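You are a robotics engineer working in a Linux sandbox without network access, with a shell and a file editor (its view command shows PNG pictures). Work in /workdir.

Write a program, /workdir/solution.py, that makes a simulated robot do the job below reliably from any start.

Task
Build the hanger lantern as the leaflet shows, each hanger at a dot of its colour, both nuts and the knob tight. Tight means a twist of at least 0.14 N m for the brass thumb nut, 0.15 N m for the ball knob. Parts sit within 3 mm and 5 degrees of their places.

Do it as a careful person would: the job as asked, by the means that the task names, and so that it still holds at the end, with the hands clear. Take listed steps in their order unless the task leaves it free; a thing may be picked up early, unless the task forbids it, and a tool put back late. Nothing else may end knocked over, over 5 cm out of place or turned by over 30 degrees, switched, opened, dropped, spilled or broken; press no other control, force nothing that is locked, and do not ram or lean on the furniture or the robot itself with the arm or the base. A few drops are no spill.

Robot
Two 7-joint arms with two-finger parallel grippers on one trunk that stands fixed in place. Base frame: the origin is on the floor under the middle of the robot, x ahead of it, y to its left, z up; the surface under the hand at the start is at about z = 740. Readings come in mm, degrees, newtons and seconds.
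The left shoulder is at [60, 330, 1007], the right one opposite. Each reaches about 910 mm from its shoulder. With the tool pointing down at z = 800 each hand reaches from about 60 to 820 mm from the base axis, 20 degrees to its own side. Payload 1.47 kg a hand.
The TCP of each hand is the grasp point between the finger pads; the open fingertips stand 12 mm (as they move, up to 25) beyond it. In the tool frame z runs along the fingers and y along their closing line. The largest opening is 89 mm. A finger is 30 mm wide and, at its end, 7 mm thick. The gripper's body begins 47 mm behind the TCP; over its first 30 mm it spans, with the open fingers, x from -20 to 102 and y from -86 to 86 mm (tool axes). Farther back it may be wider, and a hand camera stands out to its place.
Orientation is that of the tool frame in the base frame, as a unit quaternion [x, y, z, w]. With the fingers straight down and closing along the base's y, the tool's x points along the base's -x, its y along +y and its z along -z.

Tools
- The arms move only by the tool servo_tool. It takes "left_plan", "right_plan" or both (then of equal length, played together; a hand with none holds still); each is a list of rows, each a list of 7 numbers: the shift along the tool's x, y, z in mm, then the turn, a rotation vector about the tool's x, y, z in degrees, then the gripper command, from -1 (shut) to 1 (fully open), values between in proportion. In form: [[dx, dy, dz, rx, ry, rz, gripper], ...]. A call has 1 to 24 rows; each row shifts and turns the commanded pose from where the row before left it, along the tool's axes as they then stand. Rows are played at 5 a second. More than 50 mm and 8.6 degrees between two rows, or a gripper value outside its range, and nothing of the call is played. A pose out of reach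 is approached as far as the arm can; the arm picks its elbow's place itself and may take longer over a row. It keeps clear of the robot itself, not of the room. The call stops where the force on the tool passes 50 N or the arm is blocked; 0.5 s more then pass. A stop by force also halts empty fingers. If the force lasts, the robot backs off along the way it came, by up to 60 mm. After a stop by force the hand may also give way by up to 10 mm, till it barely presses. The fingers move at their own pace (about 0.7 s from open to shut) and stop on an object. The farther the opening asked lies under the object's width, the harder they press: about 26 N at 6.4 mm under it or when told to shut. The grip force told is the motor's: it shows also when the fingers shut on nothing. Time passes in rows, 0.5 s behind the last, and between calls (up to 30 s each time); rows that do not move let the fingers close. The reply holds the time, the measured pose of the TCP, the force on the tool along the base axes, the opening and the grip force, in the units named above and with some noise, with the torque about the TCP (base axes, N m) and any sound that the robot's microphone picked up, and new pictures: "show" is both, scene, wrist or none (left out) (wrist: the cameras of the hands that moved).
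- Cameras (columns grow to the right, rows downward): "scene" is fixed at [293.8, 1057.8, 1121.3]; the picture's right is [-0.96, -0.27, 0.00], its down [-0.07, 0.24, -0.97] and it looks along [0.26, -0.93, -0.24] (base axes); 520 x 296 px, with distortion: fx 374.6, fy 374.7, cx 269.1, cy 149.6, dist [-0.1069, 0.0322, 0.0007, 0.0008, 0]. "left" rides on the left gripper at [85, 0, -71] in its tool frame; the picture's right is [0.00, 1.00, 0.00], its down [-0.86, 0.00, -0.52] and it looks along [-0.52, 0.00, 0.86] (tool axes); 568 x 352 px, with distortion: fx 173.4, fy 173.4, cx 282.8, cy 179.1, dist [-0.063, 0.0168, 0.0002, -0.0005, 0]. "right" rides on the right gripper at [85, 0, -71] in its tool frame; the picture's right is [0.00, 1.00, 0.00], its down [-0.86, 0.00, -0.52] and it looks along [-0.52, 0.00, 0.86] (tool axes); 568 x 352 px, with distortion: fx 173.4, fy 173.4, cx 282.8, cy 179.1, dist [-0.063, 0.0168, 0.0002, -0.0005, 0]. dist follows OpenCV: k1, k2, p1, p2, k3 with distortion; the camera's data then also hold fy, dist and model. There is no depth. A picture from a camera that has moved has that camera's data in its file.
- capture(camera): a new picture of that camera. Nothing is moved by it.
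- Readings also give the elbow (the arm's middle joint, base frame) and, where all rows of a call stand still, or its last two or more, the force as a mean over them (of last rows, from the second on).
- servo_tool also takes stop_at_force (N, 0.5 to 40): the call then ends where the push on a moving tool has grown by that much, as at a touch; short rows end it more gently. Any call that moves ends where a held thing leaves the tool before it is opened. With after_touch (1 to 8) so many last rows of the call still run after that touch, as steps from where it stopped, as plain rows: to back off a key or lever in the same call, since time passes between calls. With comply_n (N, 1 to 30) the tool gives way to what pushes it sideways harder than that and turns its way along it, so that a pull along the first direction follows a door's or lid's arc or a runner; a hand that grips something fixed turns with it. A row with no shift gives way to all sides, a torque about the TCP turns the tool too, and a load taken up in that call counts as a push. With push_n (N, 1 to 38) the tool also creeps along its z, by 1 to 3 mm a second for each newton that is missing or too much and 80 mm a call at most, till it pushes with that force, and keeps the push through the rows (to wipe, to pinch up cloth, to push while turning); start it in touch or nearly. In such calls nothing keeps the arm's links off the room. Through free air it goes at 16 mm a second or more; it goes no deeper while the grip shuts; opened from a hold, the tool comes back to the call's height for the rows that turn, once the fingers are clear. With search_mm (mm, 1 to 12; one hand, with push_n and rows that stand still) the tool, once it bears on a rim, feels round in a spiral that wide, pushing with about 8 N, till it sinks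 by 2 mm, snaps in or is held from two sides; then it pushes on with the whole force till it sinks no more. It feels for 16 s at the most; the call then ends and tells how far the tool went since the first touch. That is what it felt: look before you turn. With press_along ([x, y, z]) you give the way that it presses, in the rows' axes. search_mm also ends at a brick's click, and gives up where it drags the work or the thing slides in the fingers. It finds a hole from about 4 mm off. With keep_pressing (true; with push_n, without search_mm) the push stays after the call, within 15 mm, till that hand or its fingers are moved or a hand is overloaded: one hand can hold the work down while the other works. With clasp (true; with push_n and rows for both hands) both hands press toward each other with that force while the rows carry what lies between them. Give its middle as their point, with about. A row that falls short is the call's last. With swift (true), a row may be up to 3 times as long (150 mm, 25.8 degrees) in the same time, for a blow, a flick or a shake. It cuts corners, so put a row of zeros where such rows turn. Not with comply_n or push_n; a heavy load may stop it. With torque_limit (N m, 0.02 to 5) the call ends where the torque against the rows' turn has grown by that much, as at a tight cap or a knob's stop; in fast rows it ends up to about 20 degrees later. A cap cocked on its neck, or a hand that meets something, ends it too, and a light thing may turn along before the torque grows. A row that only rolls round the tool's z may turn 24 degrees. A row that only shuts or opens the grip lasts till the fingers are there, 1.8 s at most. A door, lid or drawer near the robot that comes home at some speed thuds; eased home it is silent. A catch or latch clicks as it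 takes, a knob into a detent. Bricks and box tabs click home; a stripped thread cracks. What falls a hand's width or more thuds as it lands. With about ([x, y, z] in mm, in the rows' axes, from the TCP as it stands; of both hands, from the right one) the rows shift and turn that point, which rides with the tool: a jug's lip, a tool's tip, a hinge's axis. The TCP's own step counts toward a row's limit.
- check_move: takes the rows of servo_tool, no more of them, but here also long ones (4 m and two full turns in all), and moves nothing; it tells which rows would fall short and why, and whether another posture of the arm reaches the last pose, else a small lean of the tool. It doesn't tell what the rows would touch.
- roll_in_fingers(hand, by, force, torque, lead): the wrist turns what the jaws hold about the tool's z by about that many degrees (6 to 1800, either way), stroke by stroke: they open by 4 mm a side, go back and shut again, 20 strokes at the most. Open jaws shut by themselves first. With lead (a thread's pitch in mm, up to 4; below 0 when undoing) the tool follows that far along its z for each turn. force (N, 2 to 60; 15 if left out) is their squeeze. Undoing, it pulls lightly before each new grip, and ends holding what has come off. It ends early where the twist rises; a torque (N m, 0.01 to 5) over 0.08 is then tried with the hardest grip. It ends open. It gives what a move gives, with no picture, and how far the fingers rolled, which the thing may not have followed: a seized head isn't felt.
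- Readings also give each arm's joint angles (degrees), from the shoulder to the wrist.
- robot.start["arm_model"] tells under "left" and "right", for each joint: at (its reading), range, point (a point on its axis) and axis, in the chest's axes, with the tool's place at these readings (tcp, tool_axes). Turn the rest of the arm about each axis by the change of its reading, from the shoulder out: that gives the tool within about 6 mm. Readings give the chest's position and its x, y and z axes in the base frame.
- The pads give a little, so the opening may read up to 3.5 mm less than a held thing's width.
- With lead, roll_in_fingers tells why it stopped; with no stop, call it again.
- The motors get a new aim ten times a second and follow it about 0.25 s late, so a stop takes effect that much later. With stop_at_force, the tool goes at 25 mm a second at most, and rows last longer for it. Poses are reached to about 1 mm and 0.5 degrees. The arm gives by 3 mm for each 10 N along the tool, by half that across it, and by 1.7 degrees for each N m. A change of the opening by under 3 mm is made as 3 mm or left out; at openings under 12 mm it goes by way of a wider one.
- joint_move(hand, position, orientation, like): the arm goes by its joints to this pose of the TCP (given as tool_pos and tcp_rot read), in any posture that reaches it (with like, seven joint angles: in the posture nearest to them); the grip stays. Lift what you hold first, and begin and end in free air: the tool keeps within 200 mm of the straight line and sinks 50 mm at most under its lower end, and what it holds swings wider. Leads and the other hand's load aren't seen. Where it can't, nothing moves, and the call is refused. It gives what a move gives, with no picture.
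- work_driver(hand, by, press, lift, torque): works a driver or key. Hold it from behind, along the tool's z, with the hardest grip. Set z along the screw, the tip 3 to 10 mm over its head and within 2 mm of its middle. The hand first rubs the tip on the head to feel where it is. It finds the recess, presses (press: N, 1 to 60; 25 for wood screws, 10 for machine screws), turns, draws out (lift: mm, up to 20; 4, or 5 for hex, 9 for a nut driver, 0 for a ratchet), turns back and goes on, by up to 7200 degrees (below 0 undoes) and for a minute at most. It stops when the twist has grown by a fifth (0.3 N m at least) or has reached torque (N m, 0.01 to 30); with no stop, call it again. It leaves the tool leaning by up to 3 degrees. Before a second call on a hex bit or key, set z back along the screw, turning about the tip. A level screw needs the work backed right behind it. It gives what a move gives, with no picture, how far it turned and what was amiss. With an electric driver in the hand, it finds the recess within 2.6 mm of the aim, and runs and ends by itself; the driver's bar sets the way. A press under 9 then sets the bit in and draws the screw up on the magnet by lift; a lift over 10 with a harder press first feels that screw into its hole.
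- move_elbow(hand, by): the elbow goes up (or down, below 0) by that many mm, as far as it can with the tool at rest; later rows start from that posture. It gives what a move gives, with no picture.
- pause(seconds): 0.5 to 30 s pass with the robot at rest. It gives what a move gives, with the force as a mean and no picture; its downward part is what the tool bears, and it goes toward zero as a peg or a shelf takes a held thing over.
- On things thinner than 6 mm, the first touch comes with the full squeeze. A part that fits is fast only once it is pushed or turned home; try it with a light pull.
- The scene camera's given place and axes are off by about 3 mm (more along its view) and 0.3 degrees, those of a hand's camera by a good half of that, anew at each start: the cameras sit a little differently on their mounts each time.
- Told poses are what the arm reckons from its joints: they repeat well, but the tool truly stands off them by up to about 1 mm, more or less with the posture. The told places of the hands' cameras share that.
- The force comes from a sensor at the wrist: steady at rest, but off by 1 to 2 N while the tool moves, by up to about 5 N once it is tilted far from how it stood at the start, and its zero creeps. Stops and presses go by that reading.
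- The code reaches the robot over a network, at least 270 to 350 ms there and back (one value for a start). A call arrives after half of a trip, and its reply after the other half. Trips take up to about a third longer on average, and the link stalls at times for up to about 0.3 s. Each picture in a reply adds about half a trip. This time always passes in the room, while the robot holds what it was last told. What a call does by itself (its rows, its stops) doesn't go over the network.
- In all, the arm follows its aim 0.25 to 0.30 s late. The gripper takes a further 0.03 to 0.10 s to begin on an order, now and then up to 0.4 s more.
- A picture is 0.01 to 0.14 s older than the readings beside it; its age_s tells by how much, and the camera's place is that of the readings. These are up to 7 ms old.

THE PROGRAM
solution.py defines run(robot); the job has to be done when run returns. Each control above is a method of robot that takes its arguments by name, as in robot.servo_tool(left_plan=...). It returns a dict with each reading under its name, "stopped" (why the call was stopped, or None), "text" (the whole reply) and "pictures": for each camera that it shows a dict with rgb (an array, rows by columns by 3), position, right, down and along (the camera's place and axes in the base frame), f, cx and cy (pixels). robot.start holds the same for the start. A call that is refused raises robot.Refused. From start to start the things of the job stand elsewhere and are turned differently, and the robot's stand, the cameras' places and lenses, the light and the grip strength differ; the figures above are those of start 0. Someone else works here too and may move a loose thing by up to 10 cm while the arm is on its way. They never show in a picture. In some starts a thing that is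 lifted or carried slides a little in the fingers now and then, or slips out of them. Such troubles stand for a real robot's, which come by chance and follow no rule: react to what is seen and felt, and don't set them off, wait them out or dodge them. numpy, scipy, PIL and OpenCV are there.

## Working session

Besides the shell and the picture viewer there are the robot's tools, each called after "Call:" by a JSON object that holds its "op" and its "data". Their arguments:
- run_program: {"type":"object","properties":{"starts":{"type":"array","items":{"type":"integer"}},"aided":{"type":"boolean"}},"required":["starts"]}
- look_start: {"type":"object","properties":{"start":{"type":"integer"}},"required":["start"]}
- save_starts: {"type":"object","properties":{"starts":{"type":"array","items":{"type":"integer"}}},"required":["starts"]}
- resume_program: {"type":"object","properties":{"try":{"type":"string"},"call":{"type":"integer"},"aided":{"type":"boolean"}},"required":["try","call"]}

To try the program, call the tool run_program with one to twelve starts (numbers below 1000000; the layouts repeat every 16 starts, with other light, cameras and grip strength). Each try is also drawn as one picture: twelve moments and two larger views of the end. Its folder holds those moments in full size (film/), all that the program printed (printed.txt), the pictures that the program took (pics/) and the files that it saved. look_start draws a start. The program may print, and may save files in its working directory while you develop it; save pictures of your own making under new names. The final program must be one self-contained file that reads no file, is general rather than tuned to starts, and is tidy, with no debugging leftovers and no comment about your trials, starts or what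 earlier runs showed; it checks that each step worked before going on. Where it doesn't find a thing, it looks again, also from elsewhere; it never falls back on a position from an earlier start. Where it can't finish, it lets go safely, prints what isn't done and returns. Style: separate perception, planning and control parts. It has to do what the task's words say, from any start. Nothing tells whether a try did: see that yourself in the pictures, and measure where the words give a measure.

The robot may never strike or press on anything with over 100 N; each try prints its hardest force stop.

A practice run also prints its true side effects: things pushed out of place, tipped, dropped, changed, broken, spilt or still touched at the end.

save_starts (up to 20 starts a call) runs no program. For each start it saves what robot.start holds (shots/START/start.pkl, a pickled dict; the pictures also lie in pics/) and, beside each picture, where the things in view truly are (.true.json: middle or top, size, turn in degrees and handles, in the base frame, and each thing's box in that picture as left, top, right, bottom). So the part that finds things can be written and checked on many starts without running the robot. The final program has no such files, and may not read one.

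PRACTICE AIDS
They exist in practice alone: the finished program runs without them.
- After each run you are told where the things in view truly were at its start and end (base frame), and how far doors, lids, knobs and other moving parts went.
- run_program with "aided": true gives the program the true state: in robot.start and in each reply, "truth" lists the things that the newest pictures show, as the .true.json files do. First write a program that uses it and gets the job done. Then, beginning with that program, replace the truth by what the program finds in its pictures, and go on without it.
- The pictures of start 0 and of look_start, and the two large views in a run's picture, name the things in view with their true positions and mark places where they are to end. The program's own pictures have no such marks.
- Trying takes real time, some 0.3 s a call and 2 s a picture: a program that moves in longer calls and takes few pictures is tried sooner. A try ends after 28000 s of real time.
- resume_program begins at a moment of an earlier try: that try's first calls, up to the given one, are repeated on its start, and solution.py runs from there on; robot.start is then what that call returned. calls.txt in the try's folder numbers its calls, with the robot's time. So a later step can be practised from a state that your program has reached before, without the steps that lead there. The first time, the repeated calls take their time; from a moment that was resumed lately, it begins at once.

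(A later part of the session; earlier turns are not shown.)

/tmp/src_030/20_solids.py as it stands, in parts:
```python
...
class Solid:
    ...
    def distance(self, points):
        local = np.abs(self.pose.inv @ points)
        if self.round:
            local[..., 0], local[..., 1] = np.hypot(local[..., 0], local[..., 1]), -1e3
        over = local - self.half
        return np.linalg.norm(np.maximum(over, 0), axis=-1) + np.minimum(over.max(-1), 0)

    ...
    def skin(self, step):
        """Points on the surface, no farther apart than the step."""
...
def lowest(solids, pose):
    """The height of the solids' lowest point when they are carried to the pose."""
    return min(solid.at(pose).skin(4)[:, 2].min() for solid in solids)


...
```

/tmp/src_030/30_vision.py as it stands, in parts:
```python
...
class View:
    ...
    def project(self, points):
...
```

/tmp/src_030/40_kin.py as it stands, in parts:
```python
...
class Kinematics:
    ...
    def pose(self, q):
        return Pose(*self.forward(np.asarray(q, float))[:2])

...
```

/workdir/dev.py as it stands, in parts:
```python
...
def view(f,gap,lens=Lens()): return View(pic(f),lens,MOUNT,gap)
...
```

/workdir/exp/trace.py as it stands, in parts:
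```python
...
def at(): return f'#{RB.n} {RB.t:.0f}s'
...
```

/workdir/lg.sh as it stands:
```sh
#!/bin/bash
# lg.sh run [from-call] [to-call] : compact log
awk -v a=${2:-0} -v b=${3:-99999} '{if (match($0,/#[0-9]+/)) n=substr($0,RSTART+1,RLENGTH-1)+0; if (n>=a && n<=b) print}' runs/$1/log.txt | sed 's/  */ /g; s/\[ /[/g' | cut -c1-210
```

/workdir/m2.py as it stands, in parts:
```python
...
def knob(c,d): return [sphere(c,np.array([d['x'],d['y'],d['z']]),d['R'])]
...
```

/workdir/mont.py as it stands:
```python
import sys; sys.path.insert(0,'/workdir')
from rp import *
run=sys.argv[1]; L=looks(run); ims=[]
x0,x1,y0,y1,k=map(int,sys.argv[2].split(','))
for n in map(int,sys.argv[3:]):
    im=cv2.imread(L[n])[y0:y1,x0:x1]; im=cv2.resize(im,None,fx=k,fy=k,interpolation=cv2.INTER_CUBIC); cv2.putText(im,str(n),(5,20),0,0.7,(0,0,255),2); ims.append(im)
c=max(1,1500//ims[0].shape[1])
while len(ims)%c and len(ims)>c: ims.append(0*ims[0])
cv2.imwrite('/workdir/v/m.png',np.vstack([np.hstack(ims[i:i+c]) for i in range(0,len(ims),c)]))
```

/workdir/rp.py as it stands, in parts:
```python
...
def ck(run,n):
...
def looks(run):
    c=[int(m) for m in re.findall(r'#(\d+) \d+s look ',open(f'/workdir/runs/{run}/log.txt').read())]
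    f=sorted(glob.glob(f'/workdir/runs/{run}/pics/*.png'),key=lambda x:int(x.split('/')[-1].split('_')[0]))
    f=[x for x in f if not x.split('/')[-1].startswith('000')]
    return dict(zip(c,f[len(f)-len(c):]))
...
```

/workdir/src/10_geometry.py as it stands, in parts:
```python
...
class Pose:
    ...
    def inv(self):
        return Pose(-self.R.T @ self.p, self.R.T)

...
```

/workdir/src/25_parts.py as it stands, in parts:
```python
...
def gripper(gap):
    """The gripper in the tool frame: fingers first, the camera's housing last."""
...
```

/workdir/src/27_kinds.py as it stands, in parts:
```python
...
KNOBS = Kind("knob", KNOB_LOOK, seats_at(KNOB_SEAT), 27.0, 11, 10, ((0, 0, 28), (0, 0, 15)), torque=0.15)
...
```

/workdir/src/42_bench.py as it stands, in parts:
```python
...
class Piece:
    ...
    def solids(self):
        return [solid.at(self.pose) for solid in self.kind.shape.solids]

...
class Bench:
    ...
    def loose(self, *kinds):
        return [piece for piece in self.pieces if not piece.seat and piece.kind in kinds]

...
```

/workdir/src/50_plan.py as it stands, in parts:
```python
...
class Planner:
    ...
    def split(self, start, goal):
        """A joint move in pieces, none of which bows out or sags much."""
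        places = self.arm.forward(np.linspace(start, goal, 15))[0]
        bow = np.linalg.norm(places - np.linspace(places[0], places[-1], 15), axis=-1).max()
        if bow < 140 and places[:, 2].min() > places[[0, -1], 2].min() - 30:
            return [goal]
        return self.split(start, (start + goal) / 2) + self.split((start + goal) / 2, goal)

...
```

```bash
cd /workdir && cat mont2.py rp.py; grep -n "truth" runs/031_start59/log.txt | grep -i knob | head -3; ./lg.sh 031_start59 609 626 | grep -v "SEARCH\|^ 0\." | cut -c1-110 | head -40; ls runs/031_start59/ck_* | tail -22 | tr '\n' ' '; python mont2.py 45 4 031_start59:612,615,618,621,623,625:681,233,760
```

```text
"mont2.py half k run:n:x,y,z ... crops round a world point"
from rp import *
h,k=int(sys.argv[1]),int(sys.argv[2]);ims=[]
for a in sys.argv[3:]:
    r,ns,p=a.split(':');L=looks(r)
    for n in ns.split(','):
        v=view(L[int(n)],30);u=v.project(np.array(eval(p),float)[None])[0].round().astype(int)
        im=cv2.copyMakeBorder(v.rgb[:,:,::-1].astype(np.uint8),h,h,h,h,0)[u[1]:u[1]+2*h,u[0]:u[0]+2*h]
        im=cv2.resize(im,(2*h*k,2*h*k),interpolation=cv2.INTER_CUBIC);cv2.putText(im,r[-2:]+':'+n,(5,20),0,0.6,(0,0,255),2);ims.append(im)
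c=max(1,1300//ims[0].shape[1])
while len(ims)%c and len(ims)>c: ims.append(0*ims[0])
cv2.imwrite('/workdir/v/m.png',np.vstack([np.hstack(ims[i:i+c]) for i in range(0,len(ims),c)]))
"replay helpers: ck(run,n) -> job; looks(run) -> {call: pic}"
from dev import *
import pickle,re
G=globals()
class Un(pickle.Unpickler):
    def find_class(s,m,n): return G[n] if n in G and m not in('numpy','builtins') and not m.startswith('numpy') else super().find_class(m,n)
    def persistent_load(s,k): return None if k=='ROBOT' else G[k[0]][k[1]] if isinstance(k,tuple) else G[k]
def ck(run,n):
    j=Un(open(f'/workdir/runs/{run}/ck_{n}.pkl','rb')).load()[1]
    if 'unseen' in j.bench.__dict__: del j.bench.unseen; j.bench.base_seen=True; j.bench.in_hand=[]
    if 'racks' in j.bench.__dict__:
        j.bench.slots=[r.pose@RACK.pose.inv for r in j.bench.racks];j.scout.hands=j.hands;j.left.partner,j.right.partner=j.right,j.left
        for p in j.bench.loose(*HANGER_KINDS): p.sure=True
    j.bench.__dict__.setdefault("snags",[]);j.bench.setbacks=0
    for h in j.hands: h.planner.chance=np.random.default_rng(0)
    return j
def looks(run):
    c=[int(m) for m in re.findall(r'#(\d+) \d+s look ',open(f'/workdir/runs/{run}/log.txt').read())]
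    f=sorted(glob.glob(f'/workdir/runs/{run}/pics/*.png'),key=lambda x:int(x.split('/')[-1].split('_')[0]))
    f=[x for x in f if not x.split('/')[-1].startswith('000')]
    return dict(zip(c,f[len(f)-len(c):]))
def ps(p): return f'{p.p} y{p.yaw:.1f} t{p.tilt:.1f}' if p else None
 #609 1305s look left off [0.5 0.8 -0. ]
 lantern [667.3 106.9 749.7] y2.3 t0.4 top [668.6 105.9 989.7] play [-0.2 -0.6] -0.7 sup 0.00 0.00 0.54
 measure lid [668.5 105.3 993.5] y-28.4 t1.3 d [0. -0. -0.1] like 0.55
 truth tin lid [669.0, 105.0, 1010.0] -118.0 0 [993.0, 1027.0]
== #609 1305s add knob
 - #609 1305s inspect knob [699.5 304.2 750. ] y0.0 t0.0 False
 #610 1308s play1 l p[664.3 108.7 1080.6] e[-0. 0.6 -0.1] F[-0.3 0. 0.1] Tz0.02 gap42.1
 #611 1311s jm l p[595.4 149.1 1199.1] e[0.1 -0.1 -1.5] F[-0.5 0.3 0.6] Tz0.03 gap42.1 q [17, 24, 2, 47, 0, 10
 #612 1314s jm l p[693.4 305.5 909. ] e[-0.2 0.1 0.3] F[-0.5 -0.6 0.2] Tz0.02 gap42.1 q [-2, 48, -1, 56, 12, 8
 #613 1315s jm l p[694. 305. 871.2] e[0.4 -0.4 2.5] F[-1. -0.6 1.7] Tz0.04 gap42.1 q [-2, 48, -1, 61, 12, 82, 
 #614 1315s look left off [-0.3 0.5 1.3]
 #615 1319s jm l p[705.2 304.8 868.2] e[-0.1 -0.6 -0.5] F[0.6 0.6 0.9] Tz-0.02 gap42.1 q [-1, 33, 0, 92, 17, 4
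 #616 1319s look left off [0.1 -0.3 0.1]
 - #616 1319s inspect knob [680.3 230.5 744.6] y0.1 t3.7 True
 #617 1325s jm l p[657.2 324.9 864.1] e[-0.1 -0.3 0.3] F[0.4 -0.4 1.1] Tz-0.01 gap42.1 q [-10, 37, 2, 84, 24, 
 #618 1326s jm l p[659.6 265.7 852.8] e[-0.5 0.4 -1. ] F[-0.2 -0.5 0.9] Tz0.03 gap42.1 q [-3, 37, 1, 86, 26, 6
 #619 1326s look left off [0.6 0.3 0.5]
 #620 1331s jm l p[614.4 381.7 919.2] e[0.5 0.6 0.3] F[2.7 0.7 1.6] Tz-0.30 gap42.1 q [-21, 14, 1, 120, 72, 53
 #621 1332s jm l p[628.9 303.2 798.6] e[-0.3 0.6 -0.3] F[2.7 0.6 1.9] Tz-0.30 gap42.1 q [-10, 28, 0, 120, 92, 
 #622 1332s look left off [0.3 0.1 0.2]
Trying again, as no arm reaches there clear of other things.
== #622 1332s add knob
 - #622 1332s inspect knob [685.7 247.5 760.2] y-108.5 t80.7 True
 #623 1339s jm l p[629.9 291.2 810.2] e[0. -0.3 0.5] F[2.4 0.1 1.5] Tz-0.24 gap42.1 q [-9, 30, -1, 112, 68, 50
 #624 1339s look left off [0. -0.1 0.6]
 #625 1342s jm l p[658.5 278.6 898.9] e[-0.2 0.1 -0.2] F[1.2 0.2 0.8] Tz-0.05 gap42.1 q [0, 22, -1, 103, 25, 4
 #626 1342s look left off [-0.2 0.3 -0. ]
Trying again, as no arm reaches there clear of other things.
== #626 1342s add knob
 - #626 1342s inspect knob [685.8 246.6 756.4] y-114.4 t67.0 True
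runs/031_start59/ck_382.pkl runs/031_start59/ck_415.pkl runs/031_start59/ck_448.pkl runs/031_start59/ck_481.pkl runs/031_start59/ck_515.pkl runs/031_start59/ck_52.pkl runs/031_start59/ck_548.pkl runs/031_start59/ck_582.pkl runs/031_start59/ck_609.pkl runs/031_start59/ck_622.pkl runs/031_start59/ck_626.pkl runs/031_start59/ck_688.pkl runs/031_start59/ck_702.pkl runs/031_start59/ck_706.pkl runs/031_start59/ck_766.pkl runs/031_start59/ck_779.pkl runs/031_start59/ck_784.pkl runs/031_start59/ck_80.pkl runs/031_start59/ck_848.pkl runs/031_start59/ck_862.pkl runs/031_start59/ck_867.pkl runs/031_start59/ck_922.pkl Traceback (most recent call last):
  File "/workdir/mont2.py", line 7, in <module>
    v=view(L[int(n)],30);u=v.project(np.array(eval(p),float)[None])[0].round().astype(int)
           ~^^^^^^^^
KeyError: 612
```

```bash
cd /workdir && python mont2.py 45 4 031_start59:614,616,619,622,624,626:681,233,760; grep -n "take knob" -A8 runs/031_start{52,56,60}/log.txt runs/030_start61/log.txt| grep "measure" | cut -c1-150; ./lg.sh 031_start59 1 26 | grep -A2 "SEARCH teal" | head -4
```

```text
runs/031_start52/log.txt-1185-     measure knob [698.6 269.  748. ] y0.0 t0.0 d [0.1 0.2 0.5] like 0.66
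runs/031_start56/log.txt-1241-     measure knob [610.3 328.4 747.9] y-0.0 t0.0 d [-0.2  0.4  0.1] like 0.53
runs/031_start60/log.txt-1140-     measure knob [656.5 222.1 749.2] y0.0 t0.0 d [-0.1 -0.2  0.5] like 0.58
runs/030_start61/log.txt-1149-     measure knob [700.6 304.8 750.1] y-0.0 t0.0 d [-0.  -0.3  0.3] like 0.51
 SEARCH teal 1 4 [658. 354.6 749.1] (250, 320) 0.9s 
 0.58 [699.5 304.2 750. ] y0.0 t0.0
 SEARCH brass 1 4 [658. 354.6 749.1] (250, 320) 1.4s 
```

View /workdir/v/m.png

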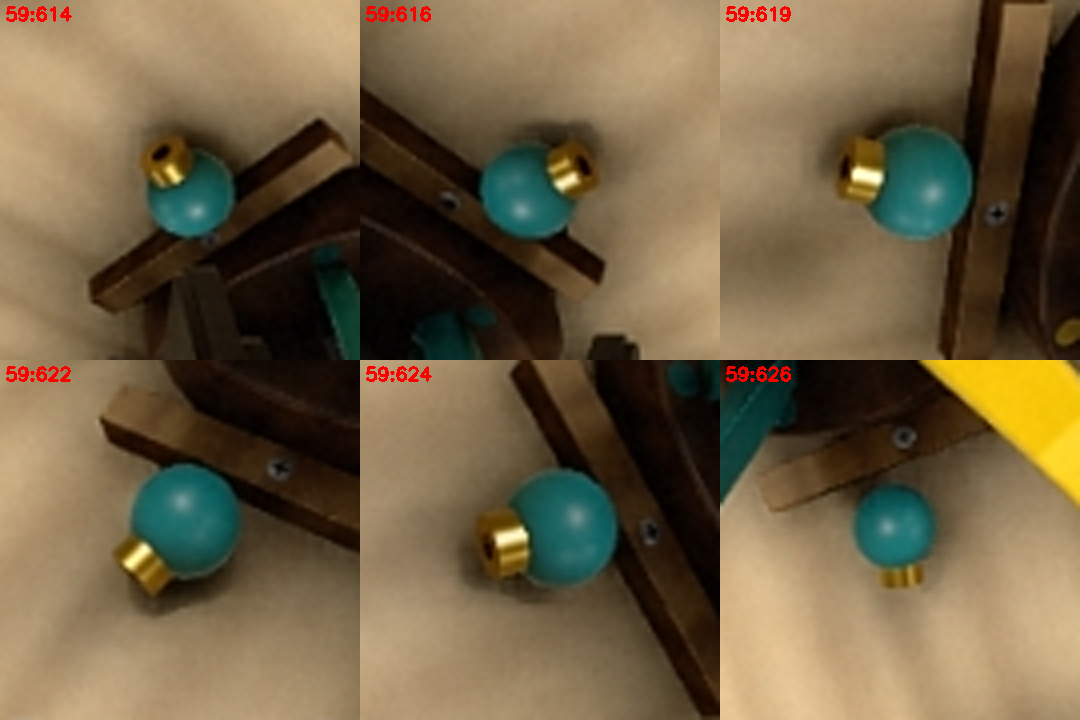

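```bash
cd /workdir && cat > t47.py <<'E'
from rp import *
r=sys.argv[1];L=looks(r);out=[]
for n,f in L.items():
    if n>int(sys.argv[2]): break
    v=view(f,30);row=[]
    for p in ([699.5,304.2,768],[681,229,763]):
        u=v.project(np.array(p,float)[None])[0]
        if (v.pose.inv@np.array(p,float))[2]>20 and 3<u[0]<565 and 3<u[1]<349:
            c=v.rgb[int(u[1]),int(u[0])];row.append('T' if c[1]>1.6*c[0] else '-')
        else: row.append('.')
    if 'T' in row: out.append(f"{n}{f.split('_')[-1][0]}:{''.join(row)}")
print(*out)
E
python t47.py 031_start59 620; grep "^==" runs/031_start59/log.txt | head -22 | awk '{printf "%s %s %s; ", $2,$4,$5}'
```

```text
2l:T- 5l:T- 10l:T- 12l:T- 16l:T- 19r:T- 25r:T- 27r:T- 38l:T- 43l:T- 45l:T- 47l:T- 52l:T- 56l:T- 58l:T- 63l:T- 71l:T- 75l:T- 80l:T- 87l:T- 101l:T- 103l:T- 108l:T- 120l:T- 122l:T- 135l:T- 140l:T- 155l:T- 157l:T- 159l:-T 164l:-T 242l:.T 246l:-T 251l:-T 276l:-T 520l:-T 589l:-T 592l:-T 597l:-T 614l:-T 616l:-T 619l:-T
#29 add candle; #52 add sleeve; #80 add bead; #108 add bead; #127 add disc; #150 add nut; #181 tighten nut; #239 add nut; #267 tighten nut; #317 add yellow; #348 add yellow; #382 add yellow; #415 add yellow; #448 add teal; #481 add teal; #515 add teal; #548 add teal; #582 add lid; #609 add knob; #622 add knob; #626 add knob; #688 add knob; 
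```

```bash
cd /workdir && ./lg.sh 031_start59 150 166 | cut -c1-170; python mont2.py 60 3 031_start59:155,157,159,164:685,280,760
```

```text
 #150 302s look left off [-0.5 0.4 0.6]
 lantern [667.5 104.3 749.4] y-0.2 t0.0 top [667.6 104.2 989.4] play [-0.1 -0.5] -0.0 sup 0.37 0.65
 measure disc [667.5 103.7 971.4] y-0.2 t0.1 d [0. -0. 0.1] like 0.64
 truth slotted disc [668.0, 104.0, 1004.0] -90.0 0 [971.0, 1037.0]
== #150 302s add nut
 - #150 302s inspect nut [652.3 274.3 749.2] y-0.0 t0.0 False
 #151 304s play1 l p[661.1 103.2 1073.6] e[-0.7 0.5 0.3] F[0.5 0.5 -0.5] Tz0.00 gap34.8
 #152 306s jm l p[595.4 128.2 1134.4] e[-0.2 0.3 0.8] F[0.4 0.2 -0.1] Tz0.00 gap34.8 q [23, 19, -2, 66, -2, 91, 36]
 #153 309s jm l p[580.5 271.2 985.3] e[0.6 -0.9 0.8] F[-0.7 -0.4 -0.6] Tz-0.02 gap34.8 q [7, 24, 0, 80, -1, 92, 16]
 #154 311s jm l p[649.5 264.8 855.4] e[0. 0.4 0.9] F[-1.3 -0.8 -0.6] Tz-0.04 gap34.8 q [7, 45, 0, 68, -1, 83, 16]
 #155 311s look left off [0.2 0.2 1.2]
 #156 315s jm l p[671.4 273.1 852.6] e[-0.5 -0.6 -0.5] F[0.4 0. 0.3] Tz-0.02 gap34.8 q [-1, 40, 0, 79, 18, 69, 100]
 #157 315s look left off [-0.3 -0.4 0.4]
 SEARCH brass 1 2 [652.3 274.3 749.1] 30 0.1s 
 0.62 [652.7 274.5 749.4] y-0.0 t0.0
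 PLAN left az-15 l10 c18 [5, 26, 0, 110, 3, 34, -13] 3.4s
 - #157 315s take nut
 #158 322s jm l p[644.4 276.1 822.6] e[-0.5 -0.5 -0.4] F[1.4 0.8 -0.3] Tz-0.03 gap34.8 q [4, 26, 1, 110, 3, 34, -12]
 #159 322s look left off [-0.5 -0.2 -0.1]
 measure nut [652.5 274.8 749.4] y-0.0 t0.0 d [-0.3 0.3 -0. ] like 0.60
 truth brass thumb nut [653.0, 275.0, 755.0] -90.0 0 [749.0, 761.0]
 #160 324s play1 l p[644.4 276.2 822.4] e[-0.2 -0.7 -0.6] F[1.1 0.8 -0.2] Tz-0.03 gap34.8
 #161 327s play9 l p[652.3 274.4 778.8] e[0.1 -0.5 0.2] F[0.9 0.8 0. ] Tz-0.01 gap34.8
 #162 328s play1 l p[652. 274.3 778.5] e[-0.2 -0.6 -0.1] F[0.7 0.6 -0.2] Tz-0.01 gap19.7
 #163 330s play4 l p[651.6 274.5 816.6] e[-0.6 -0.4 -0.1] F[0.9 0.6 -0.7] Tz-0.01 gap19.7
 #164 330s look left off [-0.2 0. 0. ]
 hold [-4.7 0. 28.8] d [0.1 0. -0. ] rot [-0. -0. -0.] sup 0.43 world [652.4 274.7 787.6] y-0.1 t0.1
 truth brass thumb nut [652.0, 275.0, 793.0] -90.0 0 [787.0, 799.0]
 - #164 330s bring
 PLAN left az-45 l10 c8 [23, 33, 0, 63, 4, 75, -23] 0.9s
 #165 334s jm l p[643.5 353.8 936. ] e[-0.7 -0.4 -0.6] F[1.6 0.3 -0.2] Tz-0.01 gap19.7 q [-3, 17, 0, 104, 4, 50, -21]
 #166 336s jm l p[603.6 88.5 1098.2] e[0.4 1.4 -0.9] F[1.1 0.1 -0.2] Tz-0.02 gap19.7 q [22, 16, 1, 77, 4, 77, -23]
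```

```bash
cd /workdir && cat > t48.py <<'E'
from rp import *
j=ck('031_start59',150);P=j.left.planner;knob=j.bench.loose(KNOBS)[0]
a,b=np.array([-1, 40, 0, 79, 18, 69, 100.]),np.array([4, 26, 1, 110, 3, 34, -12.])
q=np.linspace(a,b,11)
for qq in q:
    t=P.arm.pose(qq);print(t.p,round(min(knob.solids[k].distance(s.at(t).skin(4)).min() for s in gripper(35) for k in range(3)),1),round(lowest(gripper(35),t)))
E
python t48.py; grep "^15[5-9]\|^ *15[5-9]" runs/031_start59/calls.txt | cut -c1-260; python mont2.py 70 3 031_start59:155,157,159,164:685,280,760
```

```text
[672.37 277.86 853.26] 41.9 821
[671.2  279.47 848.44] 38.5 818
[669.67 280.79 844.09] 36.6 816
[667.79 281.75 840.22] 35.9 813
[665.58 282.3  836.81] 35.7 808
[663.02 282.4  833.86] 36.8 805
[660.11 281.99 831.34] 37.1 803
[656.83 281.04 829.24] 34.8 802
[653.16 279.51 827.53] 33.6 799
[649.07 277.37 826.2 ] 32.7 798
[644.54 274.6  825.22] 33.9 798
155 311.2 s capture
156 315.1 s joint_move
157 315.4 s capture
158 322.4 s joint_move
159 322.7 s capture
```

View /workdir/v/m.png

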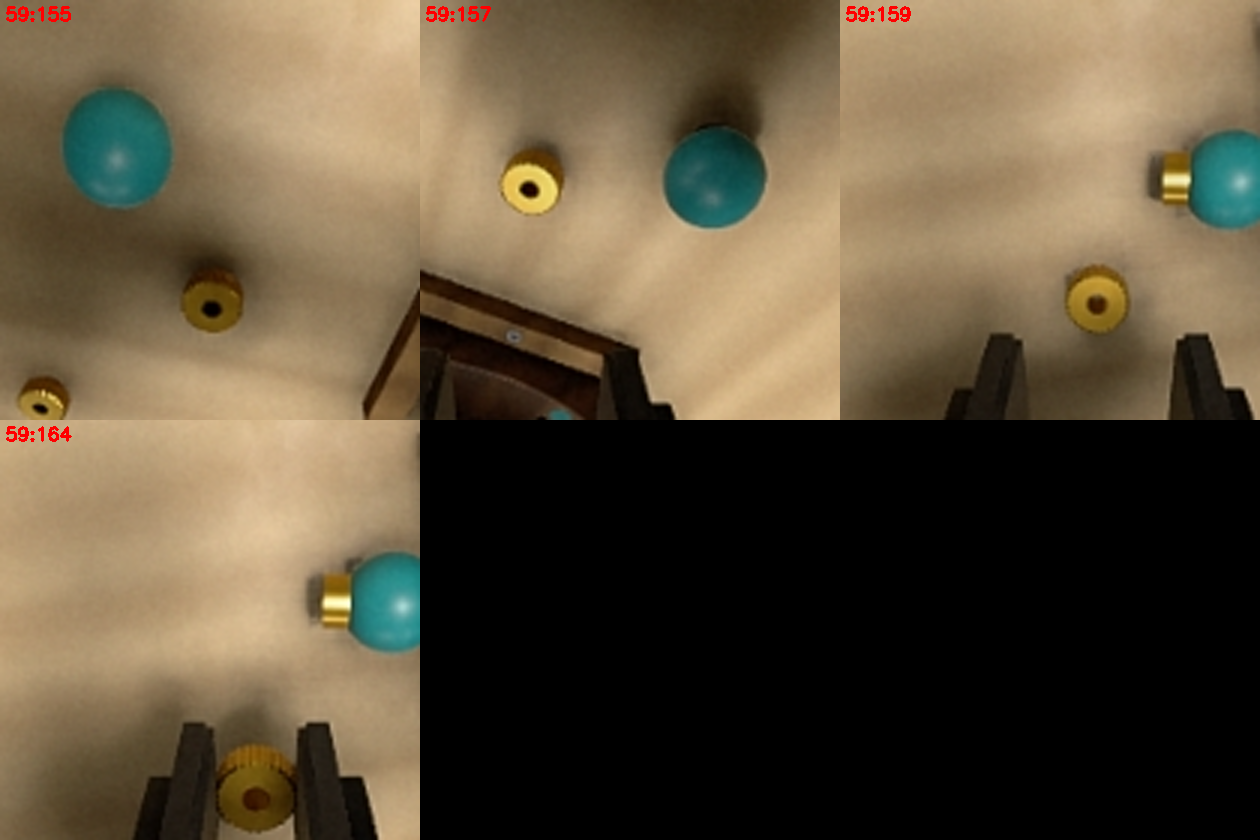

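```bash
cd /workdir; grep -n "Trying" runs/031_start56/log.txt; for n in $(grep -n "Trying" runs/031_start56/log.txt | cut -d: -f1); do sed -n $((n-12)),$((n+12))p runs/031_start56/log.txt | sed 's/  */ /g' | cut -c1-160; echo ......; done
```

```text
834:Trying again, as no arm reaches there clear of other things.
998:Trying again, as the right hand touched something on its way.
 #445 975s play1 l p[ 385.5 273.1 1131.5] e[ 0.4 0.3 -0.4] F[0.1 0.4 0.3] Tz-0.02 gap73.6
 #446 978s jm l p[ 503.8 133.9 1096.2] e[ 0. 0.9 -0. ] F[0. 0.4 0.7] Tz0.00 gap73.6 q [22, 1, 2, 94, 0, 84, 22]
 #447 979s jm l p[ 566.9 104.8 1036.7] e[-0.8 0.2 0.5] F[0. 0.5 0.7] Tz0.00 gap73.6 q [22, 15, 2, 86, -1, 78, 22]
 #448 979s look left off [-0.8 0.9 0.9]
 lantern [566.8 104.6 748.4] y-46.8 t0.2 top [567.8 104.5 988.4] play [-0.4 -0. ] -0.3 sup 0.45 0.55
 #449 982s play1 l p[ 567.5 104. 1035.5] e[0.3 0.2 0.2] F[-0.1 0.5 0.5] Tz0.00 gap74.0
 #450 984s play8 l p[567.2 103.9 999.6] e[0. 0.1 0.3] F[0. 0.5 0.5] Tz0.00 gap73.6
 #451 987s play10 l p[567.5 104.1 999.7] e[0.4 0.3 0.4] F[0. 0.4 0.8] Tz0.00 gap73.6
 #452 989s play4 l p[ 567. 104. 1036.1] e[-0.1 0.2 0.8] F[0.3 0.3 0.5] Tz-0.01 gap73.6
 #453 989s look left off [0. 0.3 1. ]
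 lantern [567.9 104. 748.7] y-87.6 t0.1 top [567.6 103.9 988.7] play [-0.5 0.2] -0.4 sup 0.37 0.57
 #454 993s play5 l p[ 539.4 115.6 1063.5] e[-0.3 -0.3 0.2] F[0.2 0.2 0.8] Tz0.00 gap73.6
Trying again, as no arm reaches there clear of other things.
== #454 993s add teal hanger
 - #454 993s inspect teal hanger [ 553. -175.3 752.1] y-0.0 t1.1 False
 #455 995s play1 l p[ 539.6 115.4 1063.4] e[-0.1 -0.5 0.1] F[0. 0.3 0.6] Tz0.00 gap0.0
 #456 997s jm l p[ 384.8 273. 1131.5] e[-0.3 0.2 -0.4] F[0. 0. 0.3] Tz0.00 gap0.0 q [10, -36, 0, 124, 0, 81, 0]
 #457 999s play1 r p[ 385. -272.5 1131.7] e[-0.1 0.1 -0.2] F[0.4 0. 0.2] Tz0.00 gap30.8
 #458 1002s jm r p[ 468.1 -232.8 1121.5] e[-0. -0. 0.2] F[0.2 0.1 0.7] Tz-0.01 gap30.8 q [12, -28, 0, 126, 1, 60, 116]
 #459 1002s look right off [-0.9 -0.4 -0. ]
 #460 1005s jm r p[ 468.3 -232.8 1231.7] e[ 0.2 -0. 0.2] F[-0.1 0.2 1. ] Tz-0.04 gap30.8 q [12, -23, 1, 103, 1, 78, 116]
 #461 1008s jm r p[ 411.7 -72.4 1070.8] e[-0.4 0.4 -0.4] F[0.4 0.9 1.1] Tz-0.12 gap30.8 q [57, -16, 3, 128, -53, 73, 74]
 #462 1008s look right off [-0.8 0. -1. ]
 SEARCH teal 1 2 [ 571.9 -175.4 748.2] 30 0.0s
 SEARCH teal 1 2 [ 571.9 -175.4 748.2] 140 0.3s 
......
 PLAN right az87 l18 c10 [7, 8, 0, 95, 19, 75, -85] 0.6s
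 #534 1144s play1 l p[ 540.7 115.6 1063.5] e[ 0.5 -0.1 -0.2] F[-0.3 0.4 0.6] Tz-0.01 gap0.0
 #535 1147s jm l p[ 384.7 272.5 1132.3] e[-0.4 -0.3 0.4] F[-0.2 0.4 0.7] Tz-0.02 gap0.0 q [10, -36, 0, 124, 0, 82, 0]
 - #535 1147s take teal hanger
 #536 1149s play1 r p[ 385.2 -272.9 1131.9] e[ 0.1 -0.3 0. ] F[0.2 0.2 0.7] Tz-0.01 gap30.8
 #537 1152s jm r p[ 575.9 -193.2 1048.6] e[ 0.4 0.1 -0. ] F[-0.2 0.3 0.4] Tz-0.01 gap30.8 q [8, 8, -1, 95, 19, 75, -85]
 #538 1152s look right off [-0. -0.5 0.1]
 measure teal hanger [ 566.4 -178. 751.9] y-1.2 t2.3 d [-1.8 -2.2 -0.2] like 0.33
 truth teal hanger [593.0, -175.0, 877.0] 0.0 1 [751.0, 1003.0]
 #539 1153s play1 r p[ 570.7 -192.8 1048.5] e[-0.3 -0.1 -0.2] F[0. 0.6 0.5] Tz0.01 gap30.8
 #540 1156s TOUCH9 r p[ 571.3 -185.3 1026.9] e[0.5 0.2 0.2] F[-0.1 0.6 2.1] Tz0.01 gap30.8
 #541 1158s play3 r p[ 571.2 -192.8 1048.1] e[ 0.2 -0.1 -0.6] F[0. 0.6 0.5] Tz-0.01 gap30.8
Trying again, as the right hand touched something on its way.
== #541 1158s add teal hanger
 - #541 1158s inspect teal hanger [ 566.4 -178. 751.9] y-1.2 t2.3 False
 #542 1160s jm r p[ 499.2 -108.4 1125.9] e[ 0.2 0.3 -0. ] F[0.4 0. 0.4] Tz-0.01 gap30.8 q [21, -4, 12, 99, -14, 77, -86]
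 #543 1160s look right off [-0.2 -0.4 -0.5]
 #544 1166s jm r p[ 481.6 -231. 1121.6] e[0.2 0.3 0.5] F[0. 0.3 1.1] Tz-0.01 gap30.8 q [12, -26, 1, 124, 1, 60, 116]
 #545 1166s look right off [-0.2 0.1 -0.2]
 SEARCH teal 1 2 [ 585.2 -173.9 748.2] 30 0.2s 
 0.62 [ 552.6 -175. 753.1] y0.2 t1.2
 - #545 1166s turn_lantern -180 5
 PLAN right az90 l20 c10 [6, 5, 0, 99, 21, 75, -89] 0.7s
 - #545 1166s take teal hanger
 #546 1172s jm r p[ 559. -199.6 1049.3] e[0.1 0.1 0.2] F[0.2 0.7 0.4] Tz0.02 gap30.8 q [12, 5, -6, 99, 21, 76, -90]
......
```

```bash
cd /workdir && sed -n 815,822p runs/031_start56/log.txt | cut -c1-140; sed -n 846,860p runs/031_start56/log.txt | sed 's/  */ /g' | cut -c1-160; sed -n 965,986p runs/031_start56/log.txt | grep -v "^   #" | sed 's/  */ /g' | cut -c1-160; ls runs/031_start56/ck_4*; grep -h "take .* hanger" -A4 runs/031_start56/log.txt | grep "measure" | cut -c1-120
```

```text
     measure yellow hanger [538.   41.5 752.2] y-114.4 t0.4 d [-0.5 -0.7 -0.9] like 0.53
       truth yellow hanger [523.0, 7.0, 878.0] -114.0 1 [752.0, 1003.0]
== #442 968s add teal hanger
 - #442 968s turn_lantern -90 5
  PLAN left az-2 l0 c6 [24, 15, 0, 86, 0, 78, 22] 0.2s
   #443 970s play1 r p[ 522.9   47.3 1049. ] e[-0.4  0.5 -0.2] F[ 0.4 -0.1  0.6] Tz-0.01 gap0.0
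   #444 973s jm r p[ 384.7 -272.6 1131.6] e[-0.4 -0.  -0.3] F[0.2 0.  0.2] Tz-0.01 gap0.0 q [10, -36, 0, 124, 0, 82, 0]
   #445 975s play1 l p[ 385.5  273.1 1131.5] e[ 0.4  0.3 -0.4] F[0.1 0.4 0.3] Tz-0.02 gap73.6
 SEARCH teal 1 2 [ 571.9 -175.4 748.2] 140 0.3s 
 0.59 [ 552.8 -284.2 751.6] y-0.3 t1.3
 - #462 1008s inspect teal hanger [ 552.8 -284.2 751.6] y-0.3 t1.3 True
 #463 1011s jm r p[ 428.3 -148. 1061.1] e[ 0.3 -0.7 -0. ] F[0.1 0.7 1.1] Tz-0.08 gap30.8 q [49, -15, 4, 130, -54, 80, 110]
 #464 1011s look right off [-0. -0.2 -0.4]
 #465 1013s jm r p[ 428.2 -147.9 1101. ] e[-0.1 0.1 -0.1] F[0.3 0.5 0.9] Tz-0.08 gap30.8 q [49, -17, 4, 126, -53, 84, 105]
 #466 1015s jm r p[ 486.1 -349.8 1126. ] e[ 0. -0. 0.4] F[0. 0.3 0.6] Tz-0.02 gap30.8 q [-8, -21, 0, 116, 11, 71, 112]
 #467 1015s look right off [-0.4 -0.1 -0.1]
 SEARCH teal 1 2 [ 572.3 -284.6 748.2] 30 0.2s 
 0.60 [ 553.3 -283.9 751.9] y-0.4 t1.2
 truth teal hanger [453.0, -175.0, 877.0] 0.0 1 [751.0, 1003.0]
 truth teal hanger [453.0, -285.0, 877.0] 0.0 1 [751.0, 1003.0]
 truth teal hanger [593.0, -175.0, 877.0] 0.0 1 [751.0, 1003.0]
 truth teal hanger [593.0, -285.0, 877.0] 0.0 1 [751.0, 1003.0]
 PLAN right az-0 l31 c6 [7, -25, 0, 140, -6, 34, 11] 0.4s
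 - #521 1118s confirm teal hanger 0
 lantern [566.9 105.1 749.4] y-87.9 t0.2 top [567.4 104.5 989.4] play [-0.2 0.2] -0.4 sup 0.21 0.65
 measure teal hanger [542.3 40.6 752.5] y-110.3 t0.7 d [-0.4 0.7 -0.8] like 0.58
 truth teal hanger [530.0, 4.0, 877.0] -110.0 1 [752.0, 1003.0]
== #522 1118s add teal hanger
 - #522 1118s turn_lantern -180 5
 PLAN left az-43 l0 c6 [24, 15, 0, 86, 0, 78, -19] 0.2s
 lantern [567.2 104.2 748.7] y-87.5 t0.1 top [567.7 104.3 988.7] play [-0.3 0. ] -0.5 sup 0.43 0.54
 lantern [567.3 103.9 748.3] y-177.4 t0.1 top [567.7 103.7 988.3] play [-0.4 -0. ] -0.4 sup 0.36 0.53
 PLAN right az87 l18 c10 [7, 8, 0, 95, 19, 75, -85] 0.6s
runs/031_start56/ck_408.pkl
runs/031_start56/ck_442.pkl
runs/031_start56/ck_454.pkl
runs/031_start56/ck_496.pkl
     measure yellow hanger [ 553.6 -119.4  753. ] y-0.4 t1.0 d [ 0.  -0.1  0. ] like 0.52
     measure yellow hanger [ 412.3 -119.5  752.7] y-0.3 t1.3 d [-0.5  0.4 -0.9] like 0.51
     measure yellow hanger [ 553.6 -229.7  752.6] y-0.2 t0.9 d [-0.4  1.3  0.3] like 0.51
     measure yellow hanger [ 413.  -229.7  752.7] y-0.2 t1.1 d [-0.6  1.   0.2] like 0.52
     measure teal hanger [ 554.5 -281.4  752.2] y-0.4 t1.2 d [1.2 2.6 0.4] like 0.58
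     measure teal hanger [ 552.7 -229.7  752.2] y-0.2 t1.2 d [-0.6 -0.8 -0.1] like 0.57
     measure teal hanger [ 566.4 -178.   751.9] y-1.2 t2.3 d [-1.8 -2.2 -0.2] like 0.33
     measure teal hanger [ 552.4 -175.1  752.8] y-0.0 t1.3 d [-0.2 -0.1 -0.2] like 0.53
     measure teal hanger [ 411.9 -174.5  752.8] y-0.2 t1.4 d [-1.8  0.8 -0.3] like 0.56
     measure teal hanger [ 411.4 -284.7  752. ] y-0.2 t1.5 d [-0.8  0.9 -0.6] like 0.55
```

```bash
cd /workdir && ./lg.sh 031_start56 467 535 | grep -v "^ #.*\(play\|look\)\|lantern \[" | grep -v "truth.* 877.0\] 0.0 1" | cut -c1-150 | head -70; python mont.py 031_start56 0,568,0,352,1 459 462
```

```text
 SEARCH teal 1 2 [572.3 -284.6 748.2] 30 0.2s 
 0.60 [553.3 -283.9 751.9] y-0.4 t1.2
 PLAN right az-0 l31 c6 [7, -25, 0, 140, -6, 34, 11] 0.4s
 - #467 1015s take teal hanger
 #468 1020s jm r p[514.8 -284.2 1044.8] e[0.3 0.2 0.6] F[-0.1 0.3 0.9] Tz-0.03 gap30.8 q [7, -25, 0, 140, -7, 34, 12]
 measure teal hanger [554.5 -281.4 752.2] y-0.4 t1.2 d [1.2 2.6 0.4] like 0.58
 hold [-115.3 0. 231.2] d [0.6 0. 0.3] rot [-0.5 0.2 0.8] sup 0.61 world [553.4 -280.8 790.4] y-1.5 t1.5
 truth teal hanger [593.0, -285.0, 916.0] 0.0 1 [790.0, 1042.0]
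 - #474 1028s stand_up
 PLAN right az1 l31 c3 [14, -20, 0, 135, -11, 35, 20] 0.2s
 #475 1031s jm r p[533.5 -231.1 1048.5] e[-0.2 0. 0.6] F[0.2 0.1 0.3] Tz-0.02 gap10.0 q [13, -20, 0, 135, -11, 34, 20]
 hold [-115. 0.1 231.3] d [0.9 0.1 0.4] rot [-0.5 0.3 0.7] sup 0.60 world [553.6 -230.3 790.6] y0.3 t0.7
 truth teal hanger [593.0, -231.0, 916.0] 1.0 1 [790.0, 1042.0]
 #478 1035s TOUCH22 r p[534.4 -230.9 1031.8] e[0.4 0.2 0. ] F[0.2 0.1 1.8] Tz-0.01 gap10.0
 HEIGHT 22.1
 hold [-115.5 -0. 231.1] d [0.4 -0. 0.1] rot [-0.4 0.2 0.8] sup 0.61 world [553. -230.3 781.9] y0.3 t0.9
 truth teal hanger [593.0, -231.0, 907.0] 1.0 1 [781.0, 1033.0]
 #482 1041s TOUCH23 r p[532.8 -231.3 1031.7] e[0.4 -0.2 0.1] F[0.3 0.2 1.6] Tz-0.02 gap10.0
 HEIGHT 21.9
 hold [-115.8 0.2 230.9] d [0.1 0.2 0. ] rot [-0.4 0.1 0.5] sup 0.59 world [551.3 -230.9 781.4] y0.6 t0.9
 truth teal hanger [591.0, -231.0, 907.0] 1.0 1 [781.0, 1033.0]
 #486 1047s TOUCH22 r p[535.4 -230.4 1031.4] e[0.1 0.6 -0.1] F[0.5 0. 1.4] Tz-0.02 gap10.0
 HEIGHT 21.6
 hold [-116.5 0. 230.5] d [-0.7 0. -0.4] rot [-0.4 -0.1 0.6] sup 0.61 world [553. -230. 781.9] y-0.0 t1.2
 truth teal hanger [594.0, -231.0, 907.0] 1.0 2 [781.0, 1033.0]
 #490 1053s TOUCH22 r p[534. -232.3 1031.4] e[0.3 0.1 -0.1] F[0.1 0.4 1.2] Tz-0.03 gap10.0
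 HEIGHT 21.6
 hold [-117.7 0. 229.9] d [-1.8 0. -1. ] rot [-0.3 -0.4 0.5] sup 0.59 world [550.8 -231.8 782.1] y0.1 t1.3
 truth teal hanger [592.0, -232.0, 907.0] 1.0 2 [781.0, 1034.0]
 #494 1060s TOUCH23 r p[533.4 -229.7 1012.1] e[-0.2 -0.2 0. ] F[0.4 0.6 0.6] Tz-0.06 gap10.0
 HEIGHT 2.3
== #496 1064s add teal hanger
 - #496 1064s inspect teal hanger [554. -231. 752.3] y0.2 t0.8 True
 #498 1068s jm r p[450.8 -286. 1113.5] e[0.3 0.4 -0. ] F[0. 0. 1.] Tz-0.01 gap30.8 q [4, -38, 1, 137, 4, 54, 88]
 #500 1075s jm r p[361.6 -295.9 1433.3] e[0.2 0.1 -0.2] F[-0.1 0.3 1.3] Tz-0.02 gap30.8 q [2, -18, 1, 57, 4, 112, 90]
 #501 1077s jm r p[418. -109.8 1064.9] e[0.5 0.3 -0. ] F[0.3 0.8 1.4] Tz-0.11 gap30.8 q [55, -16, 2, 130, -54, 77, 93]
 SEARCH teal 1 2 [572.4 -230.8 748.2] 30 0.2s 
 0.52 [553.2 -228.9 752.3] y-0.0 t1.1
 - #502 1077s turn_lantern -90 5
 PLAN right az90 l20 c8 [1, 5, 0, 100, 21, 77, -94] 1.0s
 - #502 1077s take teal hanger
 #503 1081s jm r p[418. -110.2 1174.9] e[0. -0.4 -0. ] F[0.1 0.5 1.1] Tz-0.07 gap30.8 q [54, -18, 4, 116, -52, 88, 80]
 #504 1085s jm r p[558.8 -244.5 1048.4] e[0.1 -0.1 0.2] F[-0.3 0.7 0.5] Tz0.00 gap31.3 q [1, 5, 0, 100, 21, 77, -94]
 measure teal hanger [552.7 -229.7 752.2] y-0.2 t1.2 d [-0.6 -0.8 -0.1] like 0.57
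 hold [-86.5 1.4 243. ] d [0.6 1.4 -0.6] rot [-0.5 0. 0.4] sup 0.58 world [552. -229.1 790.2] y-0.5 t1.1
 truth teal hanger [593.0, -229.0, 915.0] 0.0 1 [789.0, 1041.0]
 - #510 1093s bring
 PLAN right az90 l20 c5 [2, 5, 0, 100, 21, 76, -93] 0.4s
 hold [-87. 1.4 242.9] d [0. 1.4 -0.7] rot [-0.4 -0.1 0.1] sup 0.59 world [522.7 -16.7 790.7] y-109.8 t0.1
 truth teal hanger [510.0, -53.0, 916.0] -110.0 0 [791.0, 1041.0]
 hold [-87.5 2.3 243.1] d [-0.5 2.3 -0.4] rot [-0.5 -0.1 -0.2] sup 0.56 world [533.9 19. 783.7] y-110.0 t0.2
 truth teal hanger [522.0, -16.0, 909.0] -110.0 0 [784.0, 1034.0]
 hold [-86.9 1.6 243.1] d [0.2 1.6 -0.4] rot [-0.5 -0. 0.3] sup 0.55 world [543.1 39.7 783.1] y-110.9 t0.1
 truth teal hanger [530.0, 5.0, 909.0] -111.0 0 [784.0, 1034.0]
 - #517 1108s lower
 #519 1115s TOUCH17 r p[541.3 40.7 1010.5] e[-0.1 0.3 -0. ] F[0.3 -0.2 1. ] Tz0.01 gap16.0
 HEIGHT -0.8
 - #521 1118s confirm teal hanger 0
 measure teal hanger [542.3 40.6 752.5] y-110.3 t0.7 d [-0.4 0.7 -0.8] like 0.58
 truth teal hanger [530.0, 4.0, 877.0] -110.0 1 [752.0, 1003.0]
== #522 1118s add teal hanger
 - #522 1118s turn_lantern -180 5
 PLAN left az-43 l0 c6 [24, 15, 0, 86, 0, 78, -19] 0.2s
 #524 1124s jm r p[384.9 -273.2 1131.7] e[-0.2 -0.6 -0.2] F[0.2 0.2 0.5] Tz-0.01 gap0.0 q [10, -36, 0, 124, 0, 81, 0]
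 #526 1128s jm l p[567.2 104. 1035.5] e[-0.2 -0.5 -0.9] F[-0.1 0.5 0.5] Tz0.00 gap74.0 q [23, 15, 1, 86, 0, 78, -19]
 PLAN right az87 l18 c10 [7, 8, 0, 95, 19, 75, -85] 0.6s
 #535 1147s jm l p[384.7 272.5 1132.3] e[-0.4 -0.3 0.4] F[-0.2 0.4 0.7] Tz-0.02 gap0.0 q [10, -36, 0, 124, 0, 82, 0]
 - #535 1147s take teal hanger
```

```bash
cd /workdir && for s in 031_start56 031_start17 031_start25 031_start52 031_start58 031_start59 031_start60 031_start63 030_start50 030_start53 030_start54 030_start61; do echo -n "$s "; ./lg.sh $s 17 30 | grep -A4 "SEARCH \(yellow\|teal\) 1 2" | grep "^ 0\." | head -8 | awk '{printf "%s(%s) ", $1, substr($2,2)}'; echo; done; ./lg.sh 031_start56 17 30 | grep -A4 "SEARCH teal 1 2"; ./lg.sh 031_start56 17 27 | grep look; python mont.py 031_start56 0,568,0,352,1 $(./lg.sh 031_start56 17 27 | grep "look right" | head -2 | awk '{print substr($1,2)}')
```

```text
031_start56 0.60(412.8) 0.54(553.6) 0.51(554.) 0.47(413.7) 0.58(568.2) 0.57(553.) 0.57(412.1) 0.56(413.6) 
031_start17 0.54(362.5) 0.50(503.8) 0.48(363.1) 0.43(503.4) 0.53(362.5) 0.52(502.6) 0.51(502.6) 0.49(362.9) 
031_start25 0.54(554.4) 0.54(415.) 0.48(412.5) 0.45(552.9) 0.55(413.) 0.54(552.9) 0.52(412.4) 0.51(552.1) 
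031_start52 0.49(514.) 0.47(655.1) 0.44(653.7) 0.41(512.5) 0.53(653.2) 0.48(514.2) 0.46(653.4) 0.44(513.2) 
031_start58 0.56(554.9) 0.55(414.) 0.54(413.4) 0.48(554.1) 0.58(414.1) 0.56(554.4) 0.56(413.7) 0.54(553.9) 
031_start59 0.56(513.7) 0.53(654.7) 0.51(653.4) 0.46(514.3) 0.56(653.) 0.55(513.8) 0.52(653.5) 0.49(513.1) 
031_start60 0.53(462.9) 0.51(604.5) 0.46(603.6) 0.44(462.8) 0.52(463.9) 0.51(603.7) 0.49(603.1) 0.45(463.4) 
031_start63 0.54(552.1) 0.52(412.2) 0.50(411.8) 0.46(552.5) 0.55(552.1) 0.54(412.4) 0.53(412.3) 0.53(552.2) 
030_start50 0.54(463.1) 0.52(603.9) 0.50(603.7) 0.50(462.4) 0.58(603.) 0.54(463.5) 0.52(602.8) 0.50(462.9) 
030_start53 0.56(414.1) 0.51(555.3) 0.48(414.2) 0.48(554.1) 0.56(554.) 0.56(414.) 0.55(413.7) 0.50(553.6) 
030_start54 0.54(653.2) 0.54(513.8) 0.51(513.7) 0.48(655.2) 0.56(513.1) 0.54(654.3) 0.53(513.9) 0.53(653.) 
030_start61 0.56(512.) 0.55(653.5) 0.52(653.9) 0.48(513.7) 0.56(652.3) 0.55(513.2) 0.52(653.5) 0.52(513.4) 
 SEARCH teal 1 2 [507.9 -205.8 748.2] (170, 140) 0.8s 
 0.58 [568.2 -175.8 752.1] y-2.6 t2.2 
 0.57 [553. -175.3 752.1] y-0.0 t1.1 
 0.57 [412.1 -285.6 752.6] y-0.2 t1.3 
 0.56 [413.6 -175.2 753.2] y-0.3 t0.9
 #19 54s look right off [0. -0.2 -0.2]
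 #21 56s look right off [0.3 -0.4 -0.4]
 #24 61s look right off [-0.4 0. -0.3]
 #26 67s look right off [-0.2 -0. 0.4]
```

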